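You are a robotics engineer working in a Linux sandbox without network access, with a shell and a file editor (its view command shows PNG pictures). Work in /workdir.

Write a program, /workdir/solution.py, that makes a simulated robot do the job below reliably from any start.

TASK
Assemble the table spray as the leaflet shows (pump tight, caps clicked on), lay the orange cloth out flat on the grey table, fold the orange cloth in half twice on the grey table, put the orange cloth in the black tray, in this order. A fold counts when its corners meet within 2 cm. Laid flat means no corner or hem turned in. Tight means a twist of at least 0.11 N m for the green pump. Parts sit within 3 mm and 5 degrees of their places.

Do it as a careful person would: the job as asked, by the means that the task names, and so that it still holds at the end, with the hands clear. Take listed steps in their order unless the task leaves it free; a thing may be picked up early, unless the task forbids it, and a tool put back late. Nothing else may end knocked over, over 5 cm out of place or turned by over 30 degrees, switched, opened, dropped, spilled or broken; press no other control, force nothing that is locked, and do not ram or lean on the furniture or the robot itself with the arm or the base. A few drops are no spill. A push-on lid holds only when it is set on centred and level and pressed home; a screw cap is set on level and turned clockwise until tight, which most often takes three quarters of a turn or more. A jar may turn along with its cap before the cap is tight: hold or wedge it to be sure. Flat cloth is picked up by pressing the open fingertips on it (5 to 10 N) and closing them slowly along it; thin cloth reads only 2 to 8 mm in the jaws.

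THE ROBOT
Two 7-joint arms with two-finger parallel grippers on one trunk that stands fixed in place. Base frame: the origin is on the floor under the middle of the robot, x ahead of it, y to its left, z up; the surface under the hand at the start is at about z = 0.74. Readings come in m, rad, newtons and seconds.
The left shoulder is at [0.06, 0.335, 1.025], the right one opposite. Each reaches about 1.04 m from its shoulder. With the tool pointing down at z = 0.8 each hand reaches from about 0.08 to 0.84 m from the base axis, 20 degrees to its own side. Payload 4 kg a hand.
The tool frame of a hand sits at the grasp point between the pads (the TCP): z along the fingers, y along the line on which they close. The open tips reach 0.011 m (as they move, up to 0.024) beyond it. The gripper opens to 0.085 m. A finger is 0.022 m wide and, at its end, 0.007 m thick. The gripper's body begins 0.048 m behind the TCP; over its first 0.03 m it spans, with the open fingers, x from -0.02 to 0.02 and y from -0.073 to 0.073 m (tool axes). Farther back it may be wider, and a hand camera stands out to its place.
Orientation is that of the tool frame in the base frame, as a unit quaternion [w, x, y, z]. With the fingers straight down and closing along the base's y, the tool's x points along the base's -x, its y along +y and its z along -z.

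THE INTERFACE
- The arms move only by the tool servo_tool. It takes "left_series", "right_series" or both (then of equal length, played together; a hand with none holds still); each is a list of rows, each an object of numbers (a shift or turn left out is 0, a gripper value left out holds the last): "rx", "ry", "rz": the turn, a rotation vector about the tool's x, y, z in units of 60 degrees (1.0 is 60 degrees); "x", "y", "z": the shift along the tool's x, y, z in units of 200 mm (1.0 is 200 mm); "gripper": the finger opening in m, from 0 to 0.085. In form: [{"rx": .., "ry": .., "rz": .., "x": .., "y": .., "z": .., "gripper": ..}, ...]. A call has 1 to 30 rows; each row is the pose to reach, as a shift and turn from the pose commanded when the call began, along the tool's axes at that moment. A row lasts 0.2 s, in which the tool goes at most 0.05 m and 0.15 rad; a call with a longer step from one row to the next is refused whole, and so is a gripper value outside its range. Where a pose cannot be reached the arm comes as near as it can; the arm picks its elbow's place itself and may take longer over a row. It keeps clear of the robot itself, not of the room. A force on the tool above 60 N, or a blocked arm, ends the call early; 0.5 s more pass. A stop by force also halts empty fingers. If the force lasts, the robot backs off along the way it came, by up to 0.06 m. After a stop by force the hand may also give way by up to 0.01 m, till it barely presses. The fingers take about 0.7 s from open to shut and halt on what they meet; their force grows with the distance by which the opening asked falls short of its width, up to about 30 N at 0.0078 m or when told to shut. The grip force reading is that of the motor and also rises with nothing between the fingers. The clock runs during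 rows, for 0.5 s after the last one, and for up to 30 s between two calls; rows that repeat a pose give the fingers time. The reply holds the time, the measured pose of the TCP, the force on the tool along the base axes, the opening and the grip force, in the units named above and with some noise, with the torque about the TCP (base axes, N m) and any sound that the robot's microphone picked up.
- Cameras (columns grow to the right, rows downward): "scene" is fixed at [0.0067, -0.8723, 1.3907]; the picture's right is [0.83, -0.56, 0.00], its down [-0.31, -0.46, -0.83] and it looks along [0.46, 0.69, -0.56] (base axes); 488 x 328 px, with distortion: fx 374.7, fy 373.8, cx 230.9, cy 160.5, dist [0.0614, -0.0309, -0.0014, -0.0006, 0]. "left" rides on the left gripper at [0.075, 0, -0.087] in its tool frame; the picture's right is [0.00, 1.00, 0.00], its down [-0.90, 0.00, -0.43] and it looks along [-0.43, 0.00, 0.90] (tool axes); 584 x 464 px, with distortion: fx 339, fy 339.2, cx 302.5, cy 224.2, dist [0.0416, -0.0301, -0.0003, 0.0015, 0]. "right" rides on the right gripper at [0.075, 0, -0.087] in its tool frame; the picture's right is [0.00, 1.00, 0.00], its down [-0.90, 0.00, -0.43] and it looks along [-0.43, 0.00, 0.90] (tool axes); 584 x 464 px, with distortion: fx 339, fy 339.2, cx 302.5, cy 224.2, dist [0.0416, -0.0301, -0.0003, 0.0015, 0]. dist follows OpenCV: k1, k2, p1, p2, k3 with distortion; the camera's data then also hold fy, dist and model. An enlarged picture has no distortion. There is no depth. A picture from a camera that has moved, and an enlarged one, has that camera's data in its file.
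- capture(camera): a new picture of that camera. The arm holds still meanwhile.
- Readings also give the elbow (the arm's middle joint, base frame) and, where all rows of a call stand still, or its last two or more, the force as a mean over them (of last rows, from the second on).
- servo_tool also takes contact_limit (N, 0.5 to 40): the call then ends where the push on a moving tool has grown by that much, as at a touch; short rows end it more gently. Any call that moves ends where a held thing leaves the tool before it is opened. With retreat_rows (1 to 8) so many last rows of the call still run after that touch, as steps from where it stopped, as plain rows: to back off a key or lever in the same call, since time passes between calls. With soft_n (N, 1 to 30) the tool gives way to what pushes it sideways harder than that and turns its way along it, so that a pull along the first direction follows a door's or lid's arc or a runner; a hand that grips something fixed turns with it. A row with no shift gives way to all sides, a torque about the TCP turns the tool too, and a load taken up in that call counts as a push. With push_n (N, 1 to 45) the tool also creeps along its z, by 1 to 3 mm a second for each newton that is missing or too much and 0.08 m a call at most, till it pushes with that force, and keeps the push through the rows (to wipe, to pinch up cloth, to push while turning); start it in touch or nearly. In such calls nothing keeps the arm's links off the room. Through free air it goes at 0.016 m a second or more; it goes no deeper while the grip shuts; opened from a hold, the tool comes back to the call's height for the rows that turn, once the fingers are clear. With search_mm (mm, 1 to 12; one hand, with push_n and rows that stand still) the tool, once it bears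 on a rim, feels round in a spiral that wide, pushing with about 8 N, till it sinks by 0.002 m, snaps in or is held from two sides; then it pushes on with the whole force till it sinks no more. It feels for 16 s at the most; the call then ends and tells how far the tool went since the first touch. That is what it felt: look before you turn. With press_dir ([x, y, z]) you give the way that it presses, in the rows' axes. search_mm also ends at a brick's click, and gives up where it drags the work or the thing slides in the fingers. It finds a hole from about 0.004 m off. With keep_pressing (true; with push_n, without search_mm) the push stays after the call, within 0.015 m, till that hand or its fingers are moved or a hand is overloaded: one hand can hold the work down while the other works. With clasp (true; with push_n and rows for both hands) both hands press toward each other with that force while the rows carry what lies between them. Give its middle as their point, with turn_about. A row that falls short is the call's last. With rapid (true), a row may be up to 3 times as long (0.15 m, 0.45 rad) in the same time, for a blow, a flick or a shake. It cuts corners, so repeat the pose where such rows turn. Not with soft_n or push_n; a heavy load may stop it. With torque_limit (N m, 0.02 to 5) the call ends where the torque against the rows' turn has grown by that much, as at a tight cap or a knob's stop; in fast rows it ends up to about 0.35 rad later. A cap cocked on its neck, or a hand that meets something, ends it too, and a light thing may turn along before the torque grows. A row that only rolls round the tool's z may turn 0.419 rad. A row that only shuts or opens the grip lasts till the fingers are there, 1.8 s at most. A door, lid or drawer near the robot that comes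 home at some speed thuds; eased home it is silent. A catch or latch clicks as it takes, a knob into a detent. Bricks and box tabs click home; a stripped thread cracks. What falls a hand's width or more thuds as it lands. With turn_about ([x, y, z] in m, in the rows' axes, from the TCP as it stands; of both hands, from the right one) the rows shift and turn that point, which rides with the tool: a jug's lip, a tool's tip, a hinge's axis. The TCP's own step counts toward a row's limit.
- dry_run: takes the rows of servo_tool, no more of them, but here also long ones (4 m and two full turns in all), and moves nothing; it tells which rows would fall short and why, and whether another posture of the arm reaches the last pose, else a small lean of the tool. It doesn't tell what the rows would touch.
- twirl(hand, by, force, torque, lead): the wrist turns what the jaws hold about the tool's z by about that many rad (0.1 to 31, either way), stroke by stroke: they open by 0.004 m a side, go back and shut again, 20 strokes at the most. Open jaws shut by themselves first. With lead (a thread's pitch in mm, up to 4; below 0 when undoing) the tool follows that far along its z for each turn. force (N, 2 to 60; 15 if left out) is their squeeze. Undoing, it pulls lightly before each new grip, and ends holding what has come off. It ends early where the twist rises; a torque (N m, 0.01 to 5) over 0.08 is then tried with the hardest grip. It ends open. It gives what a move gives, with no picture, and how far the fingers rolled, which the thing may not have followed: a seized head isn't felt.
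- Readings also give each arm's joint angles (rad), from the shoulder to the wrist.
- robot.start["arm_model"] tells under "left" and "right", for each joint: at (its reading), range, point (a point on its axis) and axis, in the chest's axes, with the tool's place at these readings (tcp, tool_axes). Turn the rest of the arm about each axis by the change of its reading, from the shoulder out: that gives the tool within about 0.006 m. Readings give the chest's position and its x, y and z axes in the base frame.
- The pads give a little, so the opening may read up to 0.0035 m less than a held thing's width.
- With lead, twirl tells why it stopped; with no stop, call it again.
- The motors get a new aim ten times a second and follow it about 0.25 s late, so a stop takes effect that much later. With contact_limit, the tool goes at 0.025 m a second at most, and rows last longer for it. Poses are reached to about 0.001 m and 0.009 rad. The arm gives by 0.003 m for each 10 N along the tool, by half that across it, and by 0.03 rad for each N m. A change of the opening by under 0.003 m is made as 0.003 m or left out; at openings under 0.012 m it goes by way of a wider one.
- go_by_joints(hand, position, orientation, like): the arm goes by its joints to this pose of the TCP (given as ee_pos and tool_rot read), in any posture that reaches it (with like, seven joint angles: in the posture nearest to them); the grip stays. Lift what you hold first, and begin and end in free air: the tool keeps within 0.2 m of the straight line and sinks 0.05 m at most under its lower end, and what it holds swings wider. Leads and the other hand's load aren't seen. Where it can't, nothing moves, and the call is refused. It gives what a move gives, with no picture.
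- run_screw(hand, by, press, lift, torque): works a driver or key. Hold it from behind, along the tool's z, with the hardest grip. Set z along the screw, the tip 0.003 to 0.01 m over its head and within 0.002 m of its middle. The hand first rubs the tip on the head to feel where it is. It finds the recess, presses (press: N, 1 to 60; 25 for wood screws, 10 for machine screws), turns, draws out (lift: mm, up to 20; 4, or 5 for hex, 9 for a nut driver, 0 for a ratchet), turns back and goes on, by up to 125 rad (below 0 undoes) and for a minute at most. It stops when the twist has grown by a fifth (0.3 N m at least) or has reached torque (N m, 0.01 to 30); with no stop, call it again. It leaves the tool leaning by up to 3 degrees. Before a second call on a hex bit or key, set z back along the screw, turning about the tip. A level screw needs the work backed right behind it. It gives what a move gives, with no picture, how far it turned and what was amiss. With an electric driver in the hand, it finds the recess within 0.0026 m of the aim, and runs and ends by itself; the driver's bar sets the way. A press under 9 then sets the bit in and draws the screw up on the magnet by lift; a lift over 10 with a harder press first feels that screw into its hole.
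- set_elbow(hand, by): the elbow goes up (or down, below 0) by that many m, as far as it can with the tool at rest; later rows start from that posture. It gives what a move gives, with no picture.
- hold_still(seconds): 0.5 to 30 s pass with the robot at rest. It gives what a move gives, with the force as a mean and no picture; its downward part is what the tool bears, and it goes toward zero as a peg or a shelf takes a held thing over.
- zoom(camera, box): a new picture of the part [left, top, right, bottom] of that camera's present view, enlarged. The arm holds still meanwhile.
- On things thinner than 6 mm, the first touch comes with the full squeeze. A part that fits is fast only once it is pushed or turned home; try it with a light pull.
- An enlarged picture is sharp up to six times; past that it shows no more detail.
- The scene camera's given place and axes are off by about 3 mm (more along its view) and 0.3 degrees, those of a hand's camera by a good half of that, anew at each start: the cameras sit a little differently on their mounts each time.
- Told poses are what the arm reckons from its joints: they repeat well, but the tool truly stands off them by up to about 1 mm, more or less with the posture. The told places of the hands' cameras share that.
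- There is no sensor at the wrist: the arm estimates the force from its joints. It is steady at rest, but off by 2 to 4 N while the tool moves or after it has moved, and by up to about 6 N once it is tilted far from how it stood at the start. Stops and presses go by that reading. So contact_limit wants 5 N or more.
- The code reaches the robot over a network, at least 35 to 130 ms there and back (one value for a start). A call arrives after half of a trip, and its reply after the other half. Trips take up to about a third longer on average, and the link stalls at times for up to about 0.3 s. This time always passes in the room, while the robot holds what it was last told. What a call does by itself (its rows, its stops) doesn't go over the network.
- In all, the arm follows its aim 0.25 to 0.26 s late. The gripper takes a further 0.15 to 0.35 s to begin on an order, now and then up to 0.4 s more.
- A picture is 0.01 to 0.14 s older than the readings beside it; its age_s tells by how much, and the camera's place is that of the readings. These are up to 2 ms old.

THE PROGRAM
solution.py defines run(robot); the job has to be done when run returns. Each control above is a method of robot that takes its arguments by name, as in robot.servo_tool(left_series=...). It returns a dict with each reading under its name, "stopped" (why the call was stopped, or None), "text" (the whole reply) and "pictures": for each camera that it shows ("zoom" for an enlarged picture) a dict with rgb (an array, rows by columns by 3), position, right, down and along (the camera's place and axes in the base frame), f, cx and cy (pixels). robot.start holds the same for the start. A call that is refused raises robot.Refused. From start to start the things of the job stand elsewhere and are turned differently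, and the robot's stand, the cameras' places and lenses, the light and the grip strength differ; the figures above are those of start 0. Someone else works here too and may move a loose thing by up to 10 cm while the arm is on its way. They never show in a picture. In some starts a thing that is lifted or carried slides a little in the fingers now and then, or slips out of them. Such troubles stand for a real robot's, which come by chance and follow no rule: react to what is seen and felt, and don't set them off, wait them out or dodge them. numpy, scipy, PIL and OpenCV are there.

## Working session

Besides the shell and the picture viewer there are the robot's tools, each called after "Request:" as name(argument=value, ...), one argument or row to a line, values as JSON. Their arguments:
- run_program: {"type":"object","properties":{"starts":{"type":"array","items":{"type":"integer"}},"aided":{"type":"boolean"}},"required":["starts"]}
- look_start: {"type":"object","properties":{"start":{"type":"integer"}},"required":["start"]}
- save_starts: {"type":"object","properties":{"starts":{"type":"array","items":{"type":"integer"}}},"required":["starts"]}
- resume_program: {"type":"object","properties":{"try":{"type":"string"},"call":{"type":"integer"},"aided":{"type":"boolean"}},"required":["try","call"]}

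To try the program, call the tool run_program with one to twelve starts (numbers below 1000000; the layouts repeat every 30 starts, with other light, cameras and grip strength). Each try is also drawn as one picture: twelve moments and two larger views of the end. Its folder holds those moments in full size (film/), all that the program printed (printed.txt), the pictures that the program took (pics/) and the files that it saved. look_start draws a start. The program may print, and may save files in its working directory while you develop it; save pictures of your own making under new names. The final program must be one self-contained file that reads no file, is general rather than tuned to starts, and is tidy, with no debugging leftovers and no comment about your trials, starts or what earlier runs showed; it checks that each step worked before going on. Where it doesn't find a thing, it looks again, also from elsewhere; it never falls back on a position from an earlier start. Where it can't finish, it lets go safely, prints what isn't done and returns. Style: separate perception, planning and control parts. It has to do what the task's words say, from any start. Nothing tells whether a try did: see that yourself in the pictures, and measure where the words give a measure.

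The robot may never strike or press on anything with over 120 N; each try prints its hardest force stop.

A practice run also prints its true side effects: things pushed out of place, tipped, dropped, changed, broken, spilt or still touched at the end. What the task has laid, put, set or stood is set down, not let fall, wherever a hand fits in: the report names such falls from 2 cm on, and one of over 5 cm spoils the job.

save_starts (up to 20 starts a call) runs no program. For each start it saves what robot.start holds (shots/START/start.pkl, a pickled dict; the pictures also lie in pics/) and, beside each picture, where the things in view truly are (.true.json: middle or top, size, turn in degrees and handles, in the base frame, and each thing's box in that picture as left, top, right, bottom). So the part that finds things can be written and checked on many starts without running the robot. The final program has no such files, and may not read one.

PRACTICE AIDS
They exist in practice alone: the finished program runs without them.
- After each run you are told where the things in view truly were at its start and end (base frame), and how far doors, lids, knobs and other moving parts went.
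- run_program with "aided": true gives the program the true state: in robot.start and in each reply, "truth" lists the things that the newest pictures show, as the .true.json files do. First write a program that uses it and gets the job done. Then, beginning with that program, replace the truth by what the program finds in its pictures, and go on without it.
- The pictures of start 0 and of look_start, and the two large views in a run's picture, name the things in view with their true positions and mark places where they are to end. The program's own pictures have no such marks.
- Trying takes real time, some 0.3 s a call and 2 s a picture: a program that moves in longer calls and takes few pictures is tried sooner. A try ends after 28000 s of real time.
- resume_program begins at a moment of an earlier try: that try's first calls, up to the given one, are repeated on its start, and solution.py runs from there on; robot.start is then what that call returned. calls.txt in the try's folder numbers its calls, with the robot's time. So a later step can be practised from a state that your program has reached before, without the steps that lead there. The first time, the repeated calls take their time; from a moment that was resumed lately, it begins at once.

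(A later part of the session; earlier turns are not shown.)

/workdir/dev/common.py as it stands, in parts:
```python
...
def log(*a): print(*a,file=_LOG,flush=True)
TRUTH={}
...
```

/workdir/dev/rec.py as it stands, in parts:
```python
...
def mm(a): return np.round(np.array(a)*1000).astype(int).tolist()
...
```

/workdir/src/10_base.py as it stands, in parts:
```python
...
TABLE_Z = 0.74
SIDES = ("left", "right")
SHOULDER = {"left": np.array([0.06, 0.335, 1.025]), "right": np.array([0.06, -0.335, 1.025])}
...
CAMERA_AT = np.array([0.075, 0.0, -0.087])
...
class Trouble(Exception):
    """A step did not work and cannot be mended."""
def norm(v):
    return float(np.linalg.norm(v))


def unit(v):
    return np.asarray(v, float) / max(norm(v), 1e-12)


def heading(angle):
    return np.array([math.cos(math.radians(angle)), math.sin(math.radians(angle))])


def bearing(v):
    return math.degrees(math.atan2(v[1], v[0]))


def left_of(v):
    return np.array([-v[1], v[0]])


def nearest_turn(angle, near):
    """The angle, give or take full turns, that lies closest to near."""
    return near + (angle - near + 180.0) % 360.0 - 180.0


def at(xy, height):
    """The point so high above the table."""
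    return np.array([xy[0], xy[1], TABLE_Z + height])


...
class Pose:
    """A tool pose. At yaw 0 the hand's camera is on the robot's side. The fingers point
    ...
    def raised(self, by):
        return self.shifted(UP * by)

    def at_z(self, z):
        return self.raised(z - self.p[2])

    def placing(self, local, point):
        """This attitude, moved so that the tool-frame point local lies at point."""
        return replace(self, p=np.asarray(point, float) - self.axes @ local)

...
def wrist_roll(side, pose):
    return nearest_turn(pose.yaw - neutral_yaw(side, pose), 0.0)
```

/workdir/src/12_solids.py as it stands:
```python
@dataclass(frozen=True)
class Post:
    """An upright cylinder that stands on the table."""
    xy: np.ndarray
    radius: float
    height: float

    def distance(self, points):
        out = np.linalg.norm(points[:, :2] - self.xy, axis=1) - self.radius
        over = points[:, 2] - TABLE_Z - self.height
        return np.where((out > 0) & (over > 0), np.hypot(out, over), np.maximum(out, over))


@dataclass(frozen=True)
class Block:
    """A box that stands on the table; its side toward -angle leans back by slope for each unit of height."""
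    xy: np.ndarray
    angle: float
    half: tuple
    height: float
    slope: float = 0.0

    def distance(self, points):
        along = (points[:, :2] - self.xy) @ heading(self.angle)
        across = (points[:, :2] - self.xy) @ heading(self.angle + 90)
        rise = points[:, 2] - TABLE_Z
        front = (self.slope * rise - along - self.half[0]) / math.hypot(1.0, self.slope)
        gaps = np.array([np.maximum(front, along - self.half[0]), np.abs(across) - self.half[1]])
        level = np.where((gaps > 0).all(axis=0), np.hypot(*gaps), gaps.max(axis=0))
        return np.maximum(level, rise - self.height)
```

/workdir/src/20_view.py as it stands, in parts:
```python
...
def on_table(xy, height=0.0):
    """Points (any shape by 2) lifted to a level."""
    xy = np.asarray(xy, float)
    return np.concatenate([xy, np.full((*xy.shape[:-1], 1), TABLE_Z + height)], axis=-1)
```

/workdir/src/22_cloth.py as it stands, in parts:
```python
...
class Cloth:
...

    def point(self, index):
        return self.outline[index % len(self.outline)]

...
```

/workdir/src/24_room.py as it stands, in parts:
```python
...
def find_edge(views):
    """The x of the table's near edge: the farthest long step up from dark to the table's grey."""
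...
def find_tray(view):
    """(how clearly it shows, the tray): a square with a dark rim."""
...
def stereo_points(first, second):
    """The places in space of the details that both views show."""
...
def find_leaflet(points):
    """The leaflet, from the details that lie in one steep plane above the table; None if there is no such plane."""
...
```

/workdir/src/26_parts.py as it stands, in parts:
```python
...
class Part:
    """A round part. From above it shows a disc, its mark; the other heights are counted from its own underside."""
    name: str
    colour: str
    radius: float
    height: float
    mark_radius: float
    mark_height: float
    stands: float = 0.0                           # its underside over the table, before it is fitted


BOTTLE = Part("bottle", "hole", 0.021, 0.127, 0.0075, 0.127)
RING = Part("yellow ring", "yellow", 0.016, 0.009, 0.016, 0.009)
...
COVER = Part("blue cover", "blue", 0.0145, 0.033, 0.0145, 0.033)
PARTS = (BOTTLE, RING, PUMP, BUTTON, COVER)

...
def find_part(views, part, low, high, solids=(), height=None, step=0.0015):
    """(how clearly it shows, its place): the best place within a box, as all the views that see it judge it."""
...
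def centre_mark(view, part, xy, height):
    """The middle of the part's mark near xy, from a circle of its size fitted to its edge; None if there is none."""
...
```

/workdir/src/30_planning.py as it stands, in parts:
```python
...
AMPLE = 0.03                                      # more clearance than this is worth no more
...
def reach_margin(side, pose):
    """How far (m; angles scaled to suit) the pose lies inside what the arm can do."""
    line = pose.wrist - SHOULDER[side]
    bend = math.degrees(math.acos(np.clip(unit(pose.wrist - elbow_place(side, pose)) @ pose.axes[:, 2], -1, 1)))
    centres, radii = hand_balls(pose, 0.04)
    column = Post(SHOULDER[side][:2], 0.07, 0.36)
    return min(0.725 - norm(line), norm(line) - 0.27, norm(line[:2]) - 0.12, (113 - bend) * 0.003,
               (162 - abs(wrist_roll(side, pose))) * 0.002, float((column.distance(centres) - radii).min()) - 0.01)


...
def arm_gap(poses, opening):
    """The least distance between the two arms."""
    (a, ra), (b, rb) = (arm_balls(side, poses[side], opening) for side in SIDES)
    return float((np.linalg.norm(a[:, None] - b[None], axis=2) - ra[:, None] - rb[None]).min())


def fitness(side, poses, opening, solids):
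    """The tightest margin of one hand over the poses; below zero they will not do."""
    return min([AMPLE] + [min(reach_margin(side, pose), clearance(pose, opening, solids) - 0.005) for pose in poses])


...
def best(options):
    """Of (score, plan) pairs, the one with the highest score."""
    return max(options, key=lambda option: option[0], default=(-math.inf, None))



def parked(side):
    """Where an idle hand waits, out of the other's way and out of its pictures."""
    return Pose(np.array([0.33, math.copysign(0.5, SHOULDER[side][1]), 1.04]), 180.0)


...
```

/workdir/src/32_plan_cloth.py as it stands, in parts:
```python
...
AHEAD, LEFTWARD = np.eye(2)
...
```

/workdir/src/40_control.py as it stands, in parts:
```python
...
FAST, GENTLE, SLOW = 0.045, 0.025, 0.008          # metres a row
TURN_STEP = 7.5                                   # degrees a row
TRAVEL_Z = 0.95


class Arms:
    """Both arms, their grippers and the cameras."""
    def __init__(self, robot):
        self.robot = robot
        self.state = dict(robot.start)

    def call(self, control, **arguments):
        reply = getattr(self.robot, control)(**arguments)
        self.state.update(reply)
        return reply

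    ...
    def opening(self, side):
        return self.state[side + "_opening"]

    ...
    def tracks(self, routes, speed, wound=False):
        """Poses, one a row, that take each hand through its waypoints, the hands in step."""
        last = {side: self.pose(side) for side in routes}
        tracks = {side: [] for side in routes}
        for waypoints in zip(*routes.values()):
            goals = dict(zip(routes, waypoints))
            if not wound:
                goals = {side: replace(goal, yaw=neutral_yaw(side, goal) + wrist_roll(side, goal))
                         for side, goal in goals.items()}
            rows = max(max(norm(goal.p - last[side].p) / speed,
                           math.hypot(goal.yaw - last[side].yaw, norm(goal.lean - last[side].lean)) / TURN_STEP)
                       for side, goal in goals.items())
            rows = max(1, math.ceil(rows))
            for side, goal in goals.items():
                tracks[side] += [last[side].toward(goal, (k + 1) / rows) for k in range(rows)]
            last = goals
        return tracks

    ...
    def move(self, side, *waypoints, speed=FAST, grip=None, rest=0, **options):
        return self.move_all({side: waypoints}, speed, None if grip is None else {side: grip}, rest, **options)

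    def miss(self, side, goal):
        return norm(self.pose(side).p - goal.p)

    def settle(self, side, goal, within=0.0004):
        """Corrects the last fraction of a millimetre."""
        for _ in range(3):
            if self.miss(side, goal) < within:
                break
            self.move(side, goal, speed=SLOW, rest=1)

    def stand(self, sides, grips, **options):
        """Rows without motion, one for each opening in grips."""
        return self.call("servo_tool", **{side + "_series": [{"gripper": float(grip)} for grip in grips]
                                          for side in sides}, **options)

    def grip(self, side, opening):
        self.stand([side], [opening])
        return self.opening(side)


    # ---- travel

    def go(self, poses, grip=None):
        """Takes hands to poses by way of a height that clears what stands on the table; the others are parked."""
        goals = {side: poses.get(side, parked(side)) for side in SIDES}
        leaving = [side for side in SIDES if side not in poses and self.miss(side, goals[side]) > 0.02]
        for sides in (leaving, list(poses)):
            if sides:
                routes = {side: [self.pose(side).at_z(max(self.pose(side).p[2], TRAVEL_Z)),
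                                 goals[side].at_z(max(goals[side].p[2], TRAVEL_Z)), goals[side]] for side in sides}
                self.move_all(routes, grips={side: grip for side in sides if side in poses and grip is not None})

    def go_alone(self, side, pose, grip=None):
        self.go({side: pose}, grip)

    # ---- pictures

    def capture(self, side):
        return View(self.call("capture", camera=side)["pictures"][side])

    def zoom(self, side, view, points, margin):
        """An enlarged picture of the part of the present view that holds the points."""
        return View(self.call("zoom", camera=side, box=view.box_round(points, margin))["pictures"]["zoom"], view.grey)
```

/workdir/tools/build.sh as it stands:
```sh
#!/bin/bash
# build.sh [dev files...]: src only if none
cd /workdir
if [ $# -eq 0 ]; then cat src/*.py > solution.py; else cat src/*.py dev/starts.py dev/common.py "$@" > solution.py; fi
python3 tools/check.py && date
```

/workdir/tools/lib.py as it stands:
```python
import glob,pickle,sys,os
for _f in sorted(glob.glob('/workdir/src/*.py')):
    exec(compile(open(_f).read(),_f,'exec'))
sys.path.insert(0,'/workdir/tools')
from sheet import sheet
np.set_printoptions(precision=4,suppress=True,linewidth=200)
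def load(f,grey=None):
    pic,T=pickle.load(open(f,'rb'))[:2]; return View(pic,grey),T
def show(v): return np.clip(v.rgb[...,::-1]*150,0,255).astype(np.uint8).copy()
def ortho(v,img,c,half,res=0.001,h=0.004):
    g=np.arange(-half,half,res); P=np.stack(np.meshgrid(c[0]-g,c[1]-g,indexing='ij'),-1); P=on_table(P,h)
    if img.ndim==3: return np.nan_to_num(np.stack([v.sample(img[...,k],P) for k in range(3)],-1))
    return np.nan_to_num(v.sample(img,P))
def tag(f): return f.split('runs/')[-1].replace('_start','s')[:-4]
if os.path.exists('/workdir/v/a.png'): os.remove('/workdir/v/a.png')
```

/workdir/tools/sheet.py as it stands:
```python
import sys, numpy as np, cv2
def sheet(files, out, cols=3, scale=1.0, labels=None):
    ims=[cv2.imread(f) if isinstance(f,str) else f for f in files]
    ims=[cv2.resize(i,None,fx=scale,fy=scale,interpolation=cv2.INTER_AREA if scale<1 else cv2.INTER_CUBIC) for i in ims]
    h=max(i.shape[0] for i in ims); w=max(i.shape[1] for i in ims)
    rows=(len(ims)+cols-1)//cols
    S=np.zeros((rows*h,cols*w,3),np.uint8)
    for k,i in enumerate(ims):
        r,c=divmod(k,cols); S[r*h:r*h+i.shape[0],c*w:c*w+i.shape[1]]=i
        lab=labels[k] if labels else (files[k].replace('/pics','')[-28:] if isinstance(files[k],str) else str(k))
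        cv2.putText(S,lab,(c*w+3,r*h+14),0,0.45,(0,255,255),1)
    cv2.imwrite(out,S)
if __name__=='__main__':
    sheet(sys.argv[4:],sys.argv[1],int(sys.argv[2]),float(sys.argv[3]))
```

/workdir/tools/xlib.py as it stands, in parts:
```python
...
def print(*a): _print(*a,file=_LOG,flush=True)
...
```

```bash
cd /workdir && python3 - <<'E'
import re
def sub(f,a,b,n=1):
    s=open(f).read(); assert a in s,(f,a); open(f,'w').write(s.replace(a,b,n))
s=open('src/12_solids.py').read()
s+='''@dataclass(frozen=True)
class Heap:
    """Something low with a convex outline (anticlockwise)."""
    hull: np.ndarray
    height: float

    def distance(self, points):
        outward = np.array([-left_of(unit(edge)) for edge in np.roll(self.hull, -1, axis=0) - self.hull])
        out = ((points[:, None, :2] - self.hull) * outward).sum(axis=2).max(axis=1)
        return np.maximum(out, points[:, 2] - TABLE_Z - self.height)


'''
open('src/12_solids.py','w').write(s)
sub('src/22_cloth.py','''    def point(self, index):''','''    def as_heap(self):
        hull = cv2.approxPolyDP(cv2.convexHull(self.outline.astype(np.float32)), 0.004, True)
        return Heap(hull[:, 0].astype(float), 0.05)

    def point(self, index):''')
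sub('src/26_parts.py','''    stands: float = 0.0                           # its underside over the table, before it is fitted
''','''    grip: float                                   # of the TCP that takes it
    seat: float = 0.0                             # its underside over the table, once it is fitted
    stands: float = 0.0                           # and before that
''')
s=open('src/26_parts.py').read()
i=s.index('BOTTLE = Part'); j=s.index('PARTS = ')
s=s[:i]+'''BOTTLE = Part("bottle", "hole", 0.021, 0.127, 0.0075, 0.127, grip=0.1)
RING = Part("yellow ring", "yellow", 0.016, 0.009, 0.016, 0.009, grip=0.0255, seat=0.103)
PUMP = Part("green pump", "green", 0.0145, 0.118, 0.0145, 0.098, grip=0.1085, seat=0.03, stands=0.01)
BUTTON = Part("spray button", "white", 0.008, 0.017, 0.008, 0.017, grip=0.029, seat=0.141)
COVER = Part("blue cover", "blue", 0.0145, 0.033, 0.0145, 0.033, grip=0.033, seat=0.132)
'''+s[j:]
open('src/26_parts.py','w').write(s)
sub('src/30_planning.py','''    column = Post(SHOULDER[side][:2], 0.07, 0.36)
''','''    columns = min(float((Post(shoulder[:2], 0.07, 0.36).distance(centres) - radii).min()) for shoulder in SHOULDER.values())
''')
sub('src/30_planning.py','float((column.distance(centres) - radii).min()) - 0.01)','columns - 0.01)')
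sub('src/30_planning.py','''

def parked(side):''','''
def overhead(side, pose):
    """The pose raised to the height for travel, or as near to that as the arm reaches."""
    line = pose.wrist - SHOULDER[side]
    headroom = math.sqrt(max(0.72 ** 2 - line[:2] @ line[:2], 0.0)) - line[2]
    return pose.raised(max(0.0, min(TRAVEL_Z - pose.p[2], headroom)))


def parked(side):''')
sub('src/30_planning.py','AMPLE = ','TRAVEL_Z = 1.02\nAMPLE = ')
sub('src/40_control.py','TRAVEL_Z = 0.95\n','')
sub('src/40_control.py','''        self.state = dict(robot.start)
''','''        self.state = dict(robot.start)
        self.busy = set()                         # hands that hold something down and must stay
''')
s=open('src/40_control.py').read()
i=s.index('\n    # ---- travel'); j=s.index('    # ---- pictures')
s=s[:i]+'''    # ---- travel

    def go(self, poses, grip=None):
        """Takes hands to poses by way of a height that clears what stands on the table; idle ones are parked first."""
        idle = {side: parked(side) for side in SIDES
                if side not in poses and side not in self.busy and self.miss(side, parked(side)) > 0.02}
        for goals in filter(None, (idle, poses)):
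            routes = {side: [overhead(side, self.pose(side)), overhead(side, goal), goal] for side, goal in goals.items()}
            self.move_all(routes, grips={side: grip for side in goals if side in poses and grip is not None})

    def go_alone(self, side, pose, grip=None):
        self.go({side: pose}, grip)

'''+s[j:]
s=s.replace("            rows = max(1, math.ceil(rows))\n","            rows = math.ceil(rows) if rows > 0.1 or not any(tracks.values()) else 0\n")
open('src/40_control.py','w').write(s)
E
cat > src/28_survey.py <<'E'

@dataclass
class Room:
    """Where things were last seen."""
    edge: float
    leaflet: Block
    tray: Block = None
    cloth: Cloth = None
    stand: np.ndarray = None
    places: dict = field(default_factory=dict)    # of the bottle and of the parts that are still loose
    bottle_height: float = BOTTLE.height

    def fixtures(self):
        return [self.leaflet, self.tray, Post(self.stand, 0.041, 0.092)]

    def solids(self, without=()):
        """What the hands have to keep off."""
        heights = {part: part.stands + part.height for part in PARTS} | {BOTTLE: self.bottle_height}
        posts = [Post(xy, part.radius, heights[part]) for part, xy in self.places.items() if part not in without]
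        return self.fixtures()[:2 if PUMP in without and PUMP in self.places else 3] + posts

    def note(self, part, xy):
        self.places[part] = xy
        if part is PUMP and norm(xy - (xy if self.stand is None else self.stand)) < 0.12:
            self.stand = xy


E
cat > src/34_plan_spray.py <<'E'

# ======================================================================================
# Planning: the spray. The right hand holds the bottle from the side, the left one brings the parts.
# ======================================================================================

SIGHT_RANGE = 0.25                                # from the camera down to a mark that is measured
HOLD_HEIGHT, HOLD_BEYOND = 0.056, 0.012           # the holding hand's TCP over the table; the bottle's axis ahead of it
YAWS = np.arange(0.0, 360.0, 15.0)


def sight_pose(xy, height, yaw):
    return Pose(np.zeros(3), yaw).placing(CAMERA_AT, at(xy, height + SIGHT_RANGE))


def open_for(part):
    return 2 * part.radius + 0.02


def beside(other, poses, opening):
    """The left hand's margin to the right one, which stands still at other."""
    if other is None:
        return AMPLE
    return min([AMPLE] + [arm_gap({"left": pose, "right": other}, opening) for pose in poses])


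def plan_yaw(route, opening, solids, other=None, near=None):
    """(margin, yaw) for the left hand, where route gives its poses for a yaw."""
    def rate(yaw):
        poses = route(yaw)
        margin = min(fitness("left", poses, opening, solids), beside(other, poses, opening))
        turn = wrist_roll("left", poses[0]) if near is None else nearest_turn(yaw - near, 0.0)
        return min(margin, 0.02) - 2e-5 * abs(turn), (margin, float(yaw))

    return best(rate(yaw) for yaw in YAWS)[1]


def plan_pick(part, room, other, near):
    """(margin, yaw) for measuring a part, taking it and carrying it to the bottle."""
    xy, bottle = room.places[part], room.places[BOTTLE]

    def route(yaw):
        grasp = Pose(at(xy, part.stands + part.grip), yaw)
        return [grasp, sight_pose(xy, part.stands + part.mark_height, yaw)]

    margin, yaw = plan_yaw(route, open_for(part), room.solids(without=[part]), other, near)
    carried = [overhead("left", Pose(at(place, 0.1), yaw)).raised(0.025 - part.grip) for place in np.linspace(xy, bottle, 5)]
    return min(margin, beside(other, carried[:-1], 2 * part.radius)), yaw


def plan_fitting(part, xy, solids, other, near):
    """(margin, yaw) for measuring the bottle with the part in hand, and for setting the part on it."""
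    def route(yaw):
        sight = sight_pose(xy, BOTTLE.height, yaw)
        return [Pose(at(xy, part.seat + part.grip), yaw), sight, sight.raised(0.025 - part.grip)]

    return plan_yaw(route, 2 * part.radius + 0.008, solids, other, near)


def plan_hold(xy, solids, loose):
    """(margin, pose) for the right hand on the bottle, its camera up and its arm far from the loose parts."""
    def rate(azimuth, dip):
        way = heading(azimuth)
        pose = Pose(at(xy - way * HOLD_BEYOND, HOLD_HEIGHT), azimuth + 180.0, way * (90.0 - dip))
        margin = fitness("right", [pose, pose.raised(0.06), overhead("right", pose)], 0.085, solids)
        if margin > -0.01:
            margin = min(margin, 0.01 + max(beside(pose, [Pose(at(xy, RING.seat + RING.grip), azimuth + turn)], 0.04)
                                            for turn in (90.0, 180.0, 270.0)))
        arm = np.linspace(pose.p, pose.wrist, 8)[2:, :2]
        apart = min([0.14] + [np.linalg.norm(arm - place, axis=1).min() for place in loose])
        return min(margin, 0.008) + 0.04 * apart - 1e-4 * dip - 1e-5 * abs(azimuth - 80.0), (margin, pose)

    return best(rate(azimuth, dip) for azimuth in np.arange(0.0, 161.0, 8.0) for dip in (10.0, 16.0))[1]

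E
cat > src/41_survey.py <<'E'
def mirrored(pose):
    """The left hand's pose, and its like for the right hand."""
    return {"left": [pose], "right": [replace(pose, p=pose.p * [1, -1, 1])]}


def look_ahead(arms):
    """Finds the leaflet in pairs of pictures taken a little apart."""
    for x, z, lean in ((0.42, 1.08, 30.0), (0.46, 1.12, 20.0), (0.36, 1.05, 40.0)):
        views = []
        for y in (0.12, 0.24):
            arms.move_all(mirrored(Pose(np.array([x, y, z]), 0.0, AHEAD * lean)))
            views.append([arms.capture(side) for side in SIDES])
        leaflet = find_leaflet(np.vstack([stereo_points(*pair) for pair in zip(*views)]))
        if leaflet is not None:
            return leaflet
    raise Trouble("the leaflet is nowhere to be seen")


def look_down(arms, sides, shift=(0.0, 0.0)):
    """Pictures of each hand's half of the table."""
    views = {side: [] for side in sides}
    for spot in ((0.58, 0.36), (0.40, 0.38), (0.48, 0.16)):
        routes = mirrored(Pose(np.zeros(3), 180.0, AHEAD * 20).placing(CAMERA_AT, at(np.add(spot, shift), 0.44)))
        arms.go({side: routes[side][0] for side in sides})
        for side in sides:
            views[side].append(arms.capture(side))
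    return views


def note_parts(room, views, parts):
    """Notes the parts that show clearly, and gives those that do not."""
    missing = []
    for part in parts:
        clearness, xy = find_part(views, part, (room.edge, -0.12), (0.8, 0.6), [room.leaflet])
        if clearness > CLEAR_MARK:
            room.note(part, xy)
        else:
            missing.append(part)
    return missing


def survey(arms):
    leaflet = look_ahead(arms)
    for shift in ((0.0, 0.0), (-0.06, 0.05), (0.04, 0.1)):
        views = look_down(arms, SIDES, shift)
        every = views["left"] + views["right"]
        room = Room(find_edge(every), leaflet)
        clearness, room.tray = best(find_tray(view) for view in views["right"])
        room.cloth = best((cloth.whole + cloth.area, cloth) for cloth in map(find_cloth, every) if cloth is not None)[1]
        if room.edge and room.cloth and clearness > CLEAR_TRAY and not note_parts(room, views["left"], PARTS):
            return room
    raise Trouble("not all of the job's things are to be seen")


E
sed -i 's/^PARTS = (BOTTLE, RING, PUMP, BUTTON, COVER)/&\nCLEAR_MARK = 0.13                                 # the least score that shows a part/' src/26_parts.py
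sed -i 's/^LEAFLET_HALF, LEAFLET_HEIGHT.*/&\nCLEAR_TRAY = 0.5                                  # the least score that shows the tray/' src/24_room.py
cat > src/43_assembly.py <<'E'
class Assembly:
    """Puts the ring, the pump, the button and the cover on the bottle."""

    def __init__(self, arms, room):
        self.arms, self.room = arms, room
        self.hold = None                          # the right hand's pose while it has the bottle
        self.squint = np.zeros(2)                 # the left camera's error, in axes that turn with the hand
        self.top = BOTTLE                         # the part whose mark shows on the bottle

    # ---- looking

    def sight(self, part, xy, height, yaw):
        """The exact place of the part's mark, if it is near xy."""
        for _ in range(3):
            self.arms.go_alone("left", sight_pose(xy, height, yaw))
            view = self.arms.capture("left")
            clearness, seen = find_part([view], part, xy - 0.02, xy + 0.02, height=height)
            if clearness < 0.6 * CLEAR_MARK:
                return None
            if norm(seen - view.origin[:2]) < 0.007:
                seen = centre_mark(self.arms.zoom("left", view, on_table([seen], height), 50), part, seen, height)
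                return None if seen is None else seen - self.squint @ [heading(yaw), heading(yaw + 90)]
            xy = seen
        return None

    def sight_bottle(self, yaw):
        return self.sight(self.top, self.room.places[BOTTLE], self.top.seat + self.top.mark_height, yaw)

    def calibrate(self):
        """Measures the bottle from two opposite sides; half the difference is the camera's error."""
        for _ in range(3):
            xy = self.room.places[BOTTLE]
            _, yaw = plan_yaw(lambda yaw: [sight_pose(xy, BOTTLE.height, yaw + turn) for turn in (0.0, 180.0)],
                              0.085, self.room.solids())
            first = self.sight_bottle(yaw)
            second = None if first is None else self.sight_bottle(yaw + 180.0)
            if second is not None and norm(first - second) < 0.012:
                self.squint = np.array([heading(yaw), heading(yaw + 90)]) @ (first - second) / 2
                return self.room.note(BOTTLE, (first + second) / 2)
            self.look_round()
        raise Trouble("the bottle cannot be measured")

    def look_round(self):
        """Finds the loose things anew."""
        self.let_bottle_go()
        views = look_down(self.arms, ["left"])["left"]
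        note_parts(self.room, views, [part for part in self.room.places if part is not BOTTLE])
        xy = self.room.places[BOTTLE]
        clearness, xy = find_part(views, self.top, xy - 0.12, xy + 0.12, height=self.top.seat + self.top.mark_height)
        if clearness > CLEAR_MARK:
            self.room.note(BOTTLE, xy)

    def obstacles(self, *without):
        return self.room.solids(without) + [self.room.cloth.as_heap()]

    # ---- the bottle

    def hold_bottle(self):
        arms, room = self.arms, self.room
        loose = [xy for part, xy in room.places.items() if part is not BOTTLE]
        margin, pose = plan_hold(room.places[BOTTLE], self.obstacles(BOTTLE), loose)
        log("HOLD", margin, bearing(pose.lean), norm(pose.lean))
        arms.go_alone("right", pose.raised(0.14), 0.085)
        arms.move("right", pose, speed=0.015, contact_limit=12)
        arms.settle("right", pose, 0.001)
        arms.stand(["right"], [0.056, 0.05, 0.046, 0.042, 0.0, 0.0])
        self.hold = pose
        arms.busy.add("right")

    def let_bottle_go(self):
        if self.hold is not None:
            self.arms.go({"left": parked("left")})
            self.arms.grip("right", 0.085)
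            self.arms.move("right", self.hold.raised(0.15), speed=GENTLE)
            self.hold = None
            self.arms.busy.clear()

    # ---- the parts

    def gripping(self, part):
        return -0.004 < self.arms.opening("left") - 2 * part.radius < 0.0015

    def take(self, part):
        arms, room = self.arms, self.room
        for _ in range(4):
            margin, yaw = plan_pick(part, room, self.hold, None)
            if margin < 0.003 and self.hold is not None:
                self.let_bottle_go()
                margin, yaw = plan_pick(part, room, None, None)
            log("PICK", part.name, margin, yaw)
            xy = self.sight(part, room.places[part], part.stands + part.mark_height, yaw)
            if xy is None:
                self.look_round()
                continue
            room.note(part, xy)
            grasp = Pose(at(xy, part.stands + part.grip), yaw)
            arms.move("left", grasp.at_z(arms.pose("left").p[2]), grasp.raised(0.045), grip=open_for(part))
            arms.move("left", grasp, speed=SLOW, contact_limit=8)
            arms.settle("left", grasp)
            arms.grip("left", 0.0)
            arms.move("left", grasp.raised(0.1 if part is PUMP else 0.03), speed=0.012)
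            if self.gripping(part):
                del room.places[part]
                return
            arms.grip("left", open_for(part))
        raise Trouble(f"the {part.name} cannot be taken")

    def bring(self, part):
        """Lowers the part onto the bottle till it bears; gives the pose that it has when it is seated."""
        arms, room = self.arms, self.room
        if self.hold is None:
            self.hold_bottle()
        margin, yaw = plan_fitting(part, room.places[BOTTLE], room.solids([BOTTLE]), self.hold, None)
        log("FIT", part.name, margin, yaw)
        xy = self.sight_bottle(yaw)
        room.note(BOTTLE, xy)
        seated = Pose(at(xy + SKEW, part.seat + part.grip), yaw)
        above = Pose(at(xy + SKEW, room.bottle_height + part.grip + 0.008), yaw)
        arms.move("left", above.at_z(max(arms.pose("left").p[2], above.p[2])), above, speed=GENTLE)
        arms.settle("left", above, 0.0003)
        HOOK("above", part)
        arms.move("left", seated, speed=0.004, contact_limit=6)
        HOOK("bears", part)
        return seated

    def short_of(self, seated):
        return self.arms.pose("left").p[2] - seated.p[2]

    def feel_in(self, push):
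        return self.arms.stand(["left"], [0.0] * 3, push_n=push, search_mm=3)

    def leave(self, part):
        self.arms.grip("left", 2 * part.radius + 0.012)
        self.arms.move("left", self.arms.pose("left").raised(0.06), speed=GENTLE)
        self.room.bottle_height = max(self.room.bottle_height, part.seat + part.height)
        HOOK("left", part)

    def slip_on(self, part):
        seated = self.bring(part)
        if self.short_of(seated) > 0.003:
            self.feel_in(5)
            HOOK("felt", part)
        self.leave(part)

    def screw_on(self, part):
        seated = self.bring(part)
        if self.short_of(seated) > 0.0095:
            self.feel_in(6)
            HOOK("felt", part)
        for _ in range(4):
            reply = self.arms.call("twirl", hand="left", by=20.0, force=15.0, torque=TIGHT, lead=3.0)
            log("TWIRL", reply["text"][-700:])
            HOOK("twirled", part)
            if reply["stopped"]:
                break
        self.leave(part)
        self.top = part

    def click_on(self, part):
        seated = self.bring(part)
        self.feel_in(20)
        HOOK("felt", part)
        self.leave(part)

    def run(self):
        self.calibrate()
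        self.hold_bottle()
        for part, fit in ((RING, self.slip_on), (PUMP, self.screw_on), (BUTTON, self.click_on), (COVER, self.click_on)):
            self.take(part)
            fit(part)
        self.let_bottle_go()

E
cat > dev/asm1.py <<'E'
NM=dict(zip(PARTS,("white mister bottle","yellow neck ring","green pump","spray button","blue cover")))
SKEW=np.zeros(2); TIGHT=0.17; ARMS=[None]
def HOOK(tag,part):
    a=ARMS[0]
    if tag in('above',): a.capture('left')
    if tag in('left','twirled'): a.capture('right')
    t=TRUTH[NM[part]]; b=TRUTH[NM[BOTTLE]]
    log('HOOK',tag,part.name,'rel',mm(np.array(t['centre'][:2])-b['centre'][:2]),'z',t['foot_top_z'],'tilt',t['tilt'],'yaw',t['yaw'],'| bottle',b['centre'],b['tilt'],b['yaw'],'short %.1f'%(1000*(a.pose('left').p[2]-TABLE_Z-part.seat-part.grip)))
def run(robot):
    arms=ARMS[0]=Arms(robot)
    room=survey(arms); log('ROOM',room.edge,room.leaflet,room.tray,{p.name:x for p,x in room.places.items()})
    A=Assembly(arms,room); A.run(); log('SQUINT',A.squint)
    arms.go({})
E
tools/build.sh dev/rec.py dev/asm1.py; cat > tools/t5.py <<'E'
exec(open('/workdir/tools/lib.py').read())
import time
from layouts import things
NM=dict(zip(PARTS,("white mister bottle","yellow neck ring","green pump","spray button","blue cover")))
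F=sorted(glob.glob('runs/017_start38/*cap.pkl')); V=[load(f)[0] for f in F]
class A:
    def __init__(s): s.i=0
    def move_all(s,*a,**k): pass
    go=move_all
    def capture(s,side): s.i+=1; return V[s.i-1]
t=time.time(); room=survey(A()); print(time.time()-t,room.edge,room.tray,room.leaflet)
obst=room.solids([BOTTLE])+[room.cloth.as_heap()]
t=time.time(); m,pose=plan_hold(room.places[BOTTLE],obst,[x for p,x in room.places.items() if p is not BOTTLE]); print(m,pose,time.time()-t)
for p in PARTS[1:]:
    t=time.time(); print(p.name,plan_pick(p,room,pose,None),plan_pick(p,room,None,None),plan_fitting(p,room.places[BOTTLE],room.solids([BOTTLE]),pose,None),time.time()-t)
E
python3 tools/t5.py
```

```text
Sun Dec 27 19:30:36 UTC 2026
4.0234668254852295 0.3280000000000002 Block(xy=array([ 0.6078, -0.4778]), angle=75.5, half=(0.11, 0.11), height=0.03, slope=0.0) Block(xy=array([ 0.8689, -0.0512]), angle=-12.534725298385357, half=(0.0965, 0.21), height=0.265, slope=np.float64(0.5694016272668682))
0.008108716694908934 Pose(p=array([0.5423, 0.0463, 0.796 ]), yaw=np.float64(220.0), lean=array([56.6873, 47.5663])) 0.0845029354095459
yellow ring (0.003609279374707464, 210.0) (0.003609279374707464, 210.0) (0.028700263521149728, 180.0) 0.11043643951416016
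green pump (0.03, 165.0) (0.03, 165.0) (0.02098883860651168, 165.0) 0.10845112800598145
spray button (0.03, 165.0) (0.03, 165.0) (0.03, 150.0) 0.11087441444396973
blue cover (-0.006865831956064983, 225.0) (0.0054746277151062695, 210.0) (0.024862071781242254, 150.0) 0.11513733863830566
```

Request:
run_program(
  starts=[38],
  aided=true,
)

```text
start 38: the program crashed; ended at 122 s after 73 calls; force stops 0; side effects: mister bottle is still touched; mister pump is still touched; picture: runs/018_start38/film.png
truly, at the start (base frame, m): white mister bottle middle [0.552, 0.055, 0.803], turned -23.0 degrees; yellow neck ring middle [0.624, 0.118, 0.744], turned -15.0 degrees; green pump middle [0.659, 0.189, 0.809], turned -98.0 degrees; spray button middle [0.486, 0.246, 0.748], turned -52.0 degrees; blue cover middle [0.487, 0.067, 0.756], turned -76.0 degrees; orange cloth middle [0.57, -0.155, 0.755], its own corners [[0.662, -0.119, 0.745], [0.618, -0.2, 0.741], [0.62, -0.255, 0.744], [0.417, -0.116, 0.746]], 37% lying open; grey table top [0.68, -0.11, 0.74], turned -90.0 degrees; cloth tray top [0.613, -0.479, 0.744], turned -104.0 degrees
truly, at the end (base frame, m): white mister bottle middle [0.553, 0.056, 0.804], turned -23.0 degrees; yellow neck ring middle [0.553, 0.055, 0.848], turned -45.0 degrees; green pump middle [0.495, 0.054, 0.98], turned -97.0 degrees; spray button middle [0.486, 0.246, 0.748], turned -52.0 degrees; blue cover middle [0.487, 0.067, 0.756], turned -76.0 degrees; orange cloth middle [0.57, -0.155, 0.755], its own corners [[0.662, -0.119, 0.745], [0.618, -0.2, 0.741], [0.62, -0.255, 0.744], [0.417, -0.116, 0.746]], 37% lying open; grey table top [0.68, -0.11, 0.74], turned -90.0 degrees; pump stand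 middle [0.659, 0.189, 0.786], turned -98.0 degrees; leaflet middle [0.868, -0.051, 0.873], turned -103.0 degrees
Traceback (most recent call last):
  File "solution.py", line 1490, in run
    A=Assembly(arms,room); A.run(); log('SQUINT',A.squint)
                           ~~~~~^^
  File "solution.py", line 1430, in run
    fit(part)
    ~~~^^^^^^
  File "solution.py", line 1406, in screw_on
    seated = self.bring(part)
  File "solution.py", line 1377, in bring
    seated = Pose(at(xy + SKEW, part.seat + part.grip), yaw)
                     ~~~^~~~~~
TypeError: unsupported operand type(s) for +: 'NoneType' and 'float'
```

```bash
cd /workdir; tail -n +8 runs/018_start38/log.txt | cut -c1-260 | grep -v "servo  [LR] .*[0-9] *$" | head -70
```

```text
HOLD 0.009174169849314993 40.0 74.0
  [25] 45.0 servo {'contact_limit': 12} R [0.5425, 0.0475, 0.796] y221 l[56. 48.] F[-0.8, 4.2, 0.5] o0.0853 g0  
PICK yellow ring 0.0015279380566470971 210.0
  [35] 66.0 servo {'contact_limit': 8} L [0.6235, 0.118, 0.766] y210 l[-0. -0.] F[-1.7, -0.1, -0.8] o0.0525 g0  
HOLD 0.009174169849314993 40.0 74.0
  [43] 87.6 servo {'contact_limit': 12} R [0.5432, 0.0461, 0.7962] y221 l[56. 48.] F[-1.0, 4.3, 0.8] o0.0853 g0  
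  [44] 88.4 servo  R [0.5431, 0.046, 0.7962] y220 l[56. 48.] F[-1.0, 4.3, 0.9] o0.0853 g0  {'right hand out of reach, approached as far as the arm can': 'row 1 (row 1: joint 5, 7 at its end (1 is at the shoulder); short by 0.004 m and 0.035 rad)'}
  [46] 90.3 servo  R [0.5431, 0.046, 0.7962] y220 l[56. 48.] F[-1.0, 4.3, 0.8] o0.0853 g0  {'right hand out of reach, approached as far as the arm can': 'row 1 (row 1: joint 5, 7 at its end (1 is at the shoulder); short by 0.004 m and 0.035 rad)'}
FIT yellow ring 0.028700263521149728 180.0
HOOK above yellow ring rel [1, -1] z [0.874, 0.884] tilt 0 yaw -45.0 | bottle [0.553, 0.056, 0.804] 0 -23.0 short 31.9
  [56] 104.0 servo {'contact_limit': 6} L [0.553, 0.0553, 0.869] y180 l[-0.  0.] F[0.6, -0.8, 1.1] o0.0309 g24  
HOOK bears yellow ring rel [1, 0] z [0.843, 0.852] tilt 0 yaw -45.0 | bottle [0.553, 0.055, 0.804] 0 -23.0 short 0.5
HOOK left yellow ring rel [0, -1] z [0.843, 0.852] tilt 0 yaw -45.0 | bottle [0.553, 0.056, 0.804] 0 -23.0 short 60.3
PICK green pump 0.03 165.0
  [64] 112.8 servo {'contact_limit': 8} L [0.6581, 0.1878, 0.8586] y165 l[-0. -0.] F[-0.4, -0.6, -1.6] o0.0491 g0  
FIT green pump 0.022154017928629515 165.0
```

```bash
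cd /workdir && ls runs/018_start38/*.pkl | tail -12; python3 - <<'E'
exec(open('/workdir/tools/lib.py').read())
F=sorted(glob.glob('runs/018_start38/*.pkl'))[-12:]
sheet([show(load(f)[0]) for f in F]+[cv2.imread(sorted(glob.glob('runs/018_start38/film/*'))[k]) for k in (-4,-3,-2,-1)],'v/a.png',4,0.65,[tag(f) for f in F]+['']*4)
import json
st=pickle.load(open('shots/0/start.pkl','rb')); print(json.dumps(st['arm_model']['right']))
E
```

```text
runs/018_start38/022_zoom.pkl
runs/018_start38/032_cap.pkl
runs/018_start38/033_zoom.pkl
runs/018_start38/049_cap.pkl
runs/018_start38/050_zoom.pkl
runs/018_start38/055_cap.pkl
runs/018_start38/059_cap.pkl
runs/018_start38/061_cap.pkl
runs/018_start38/062_zoom.pkl
runs/018_start38/070_cap.pkl
runs/018_start38/072_cap.pkl
runs/018_start38/073_zoom.pkl
{"at": [-0.01187, 0.2693, -0.59551, 1.34862, 0.1487, 1.56765, 2.57314], "range": [[-3.05433, 3.05433], [-2.19911, 2.19911], [-3.05433, 3.05433], [0.03491, 2.53073], [-3.05433, 3.05433], [-2.04204, 2.04204], [-3.05433, 3.05433]], "point": [[0.06, -0.33, -0.1284], [0.0599, -0.3354, 0.0], [0.1158, -0.3424, 0.2028], [0.1684, -0.3378, 0.4066], [0.3408, -0.2204, 0.407], [0.4301, -0.1634, 0.4068], [0.43, -0.163, 0.2393]], "axis": [[0.0, 0.0, 1.0], [0.0118, 0.9999, 0.0], [-0.266, 0.0031, -0.964], [-0.531, 0.8341, 0.1492], [-0.8434, -0.5373, 0.0023], [-0.5373, 0.8434, 0.0011], [-0.0001, -0.0014, 1.0]], "slides": [false, false, false, false, false, false, false], "tcp": [0.43, -0.1628, 0.0973], "tool_axes": [[-1.0, 0.0012, -0.0001], [0.0012, 1.0, 0.0014], [0.0001, 0.0014, -1.0]]}
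```

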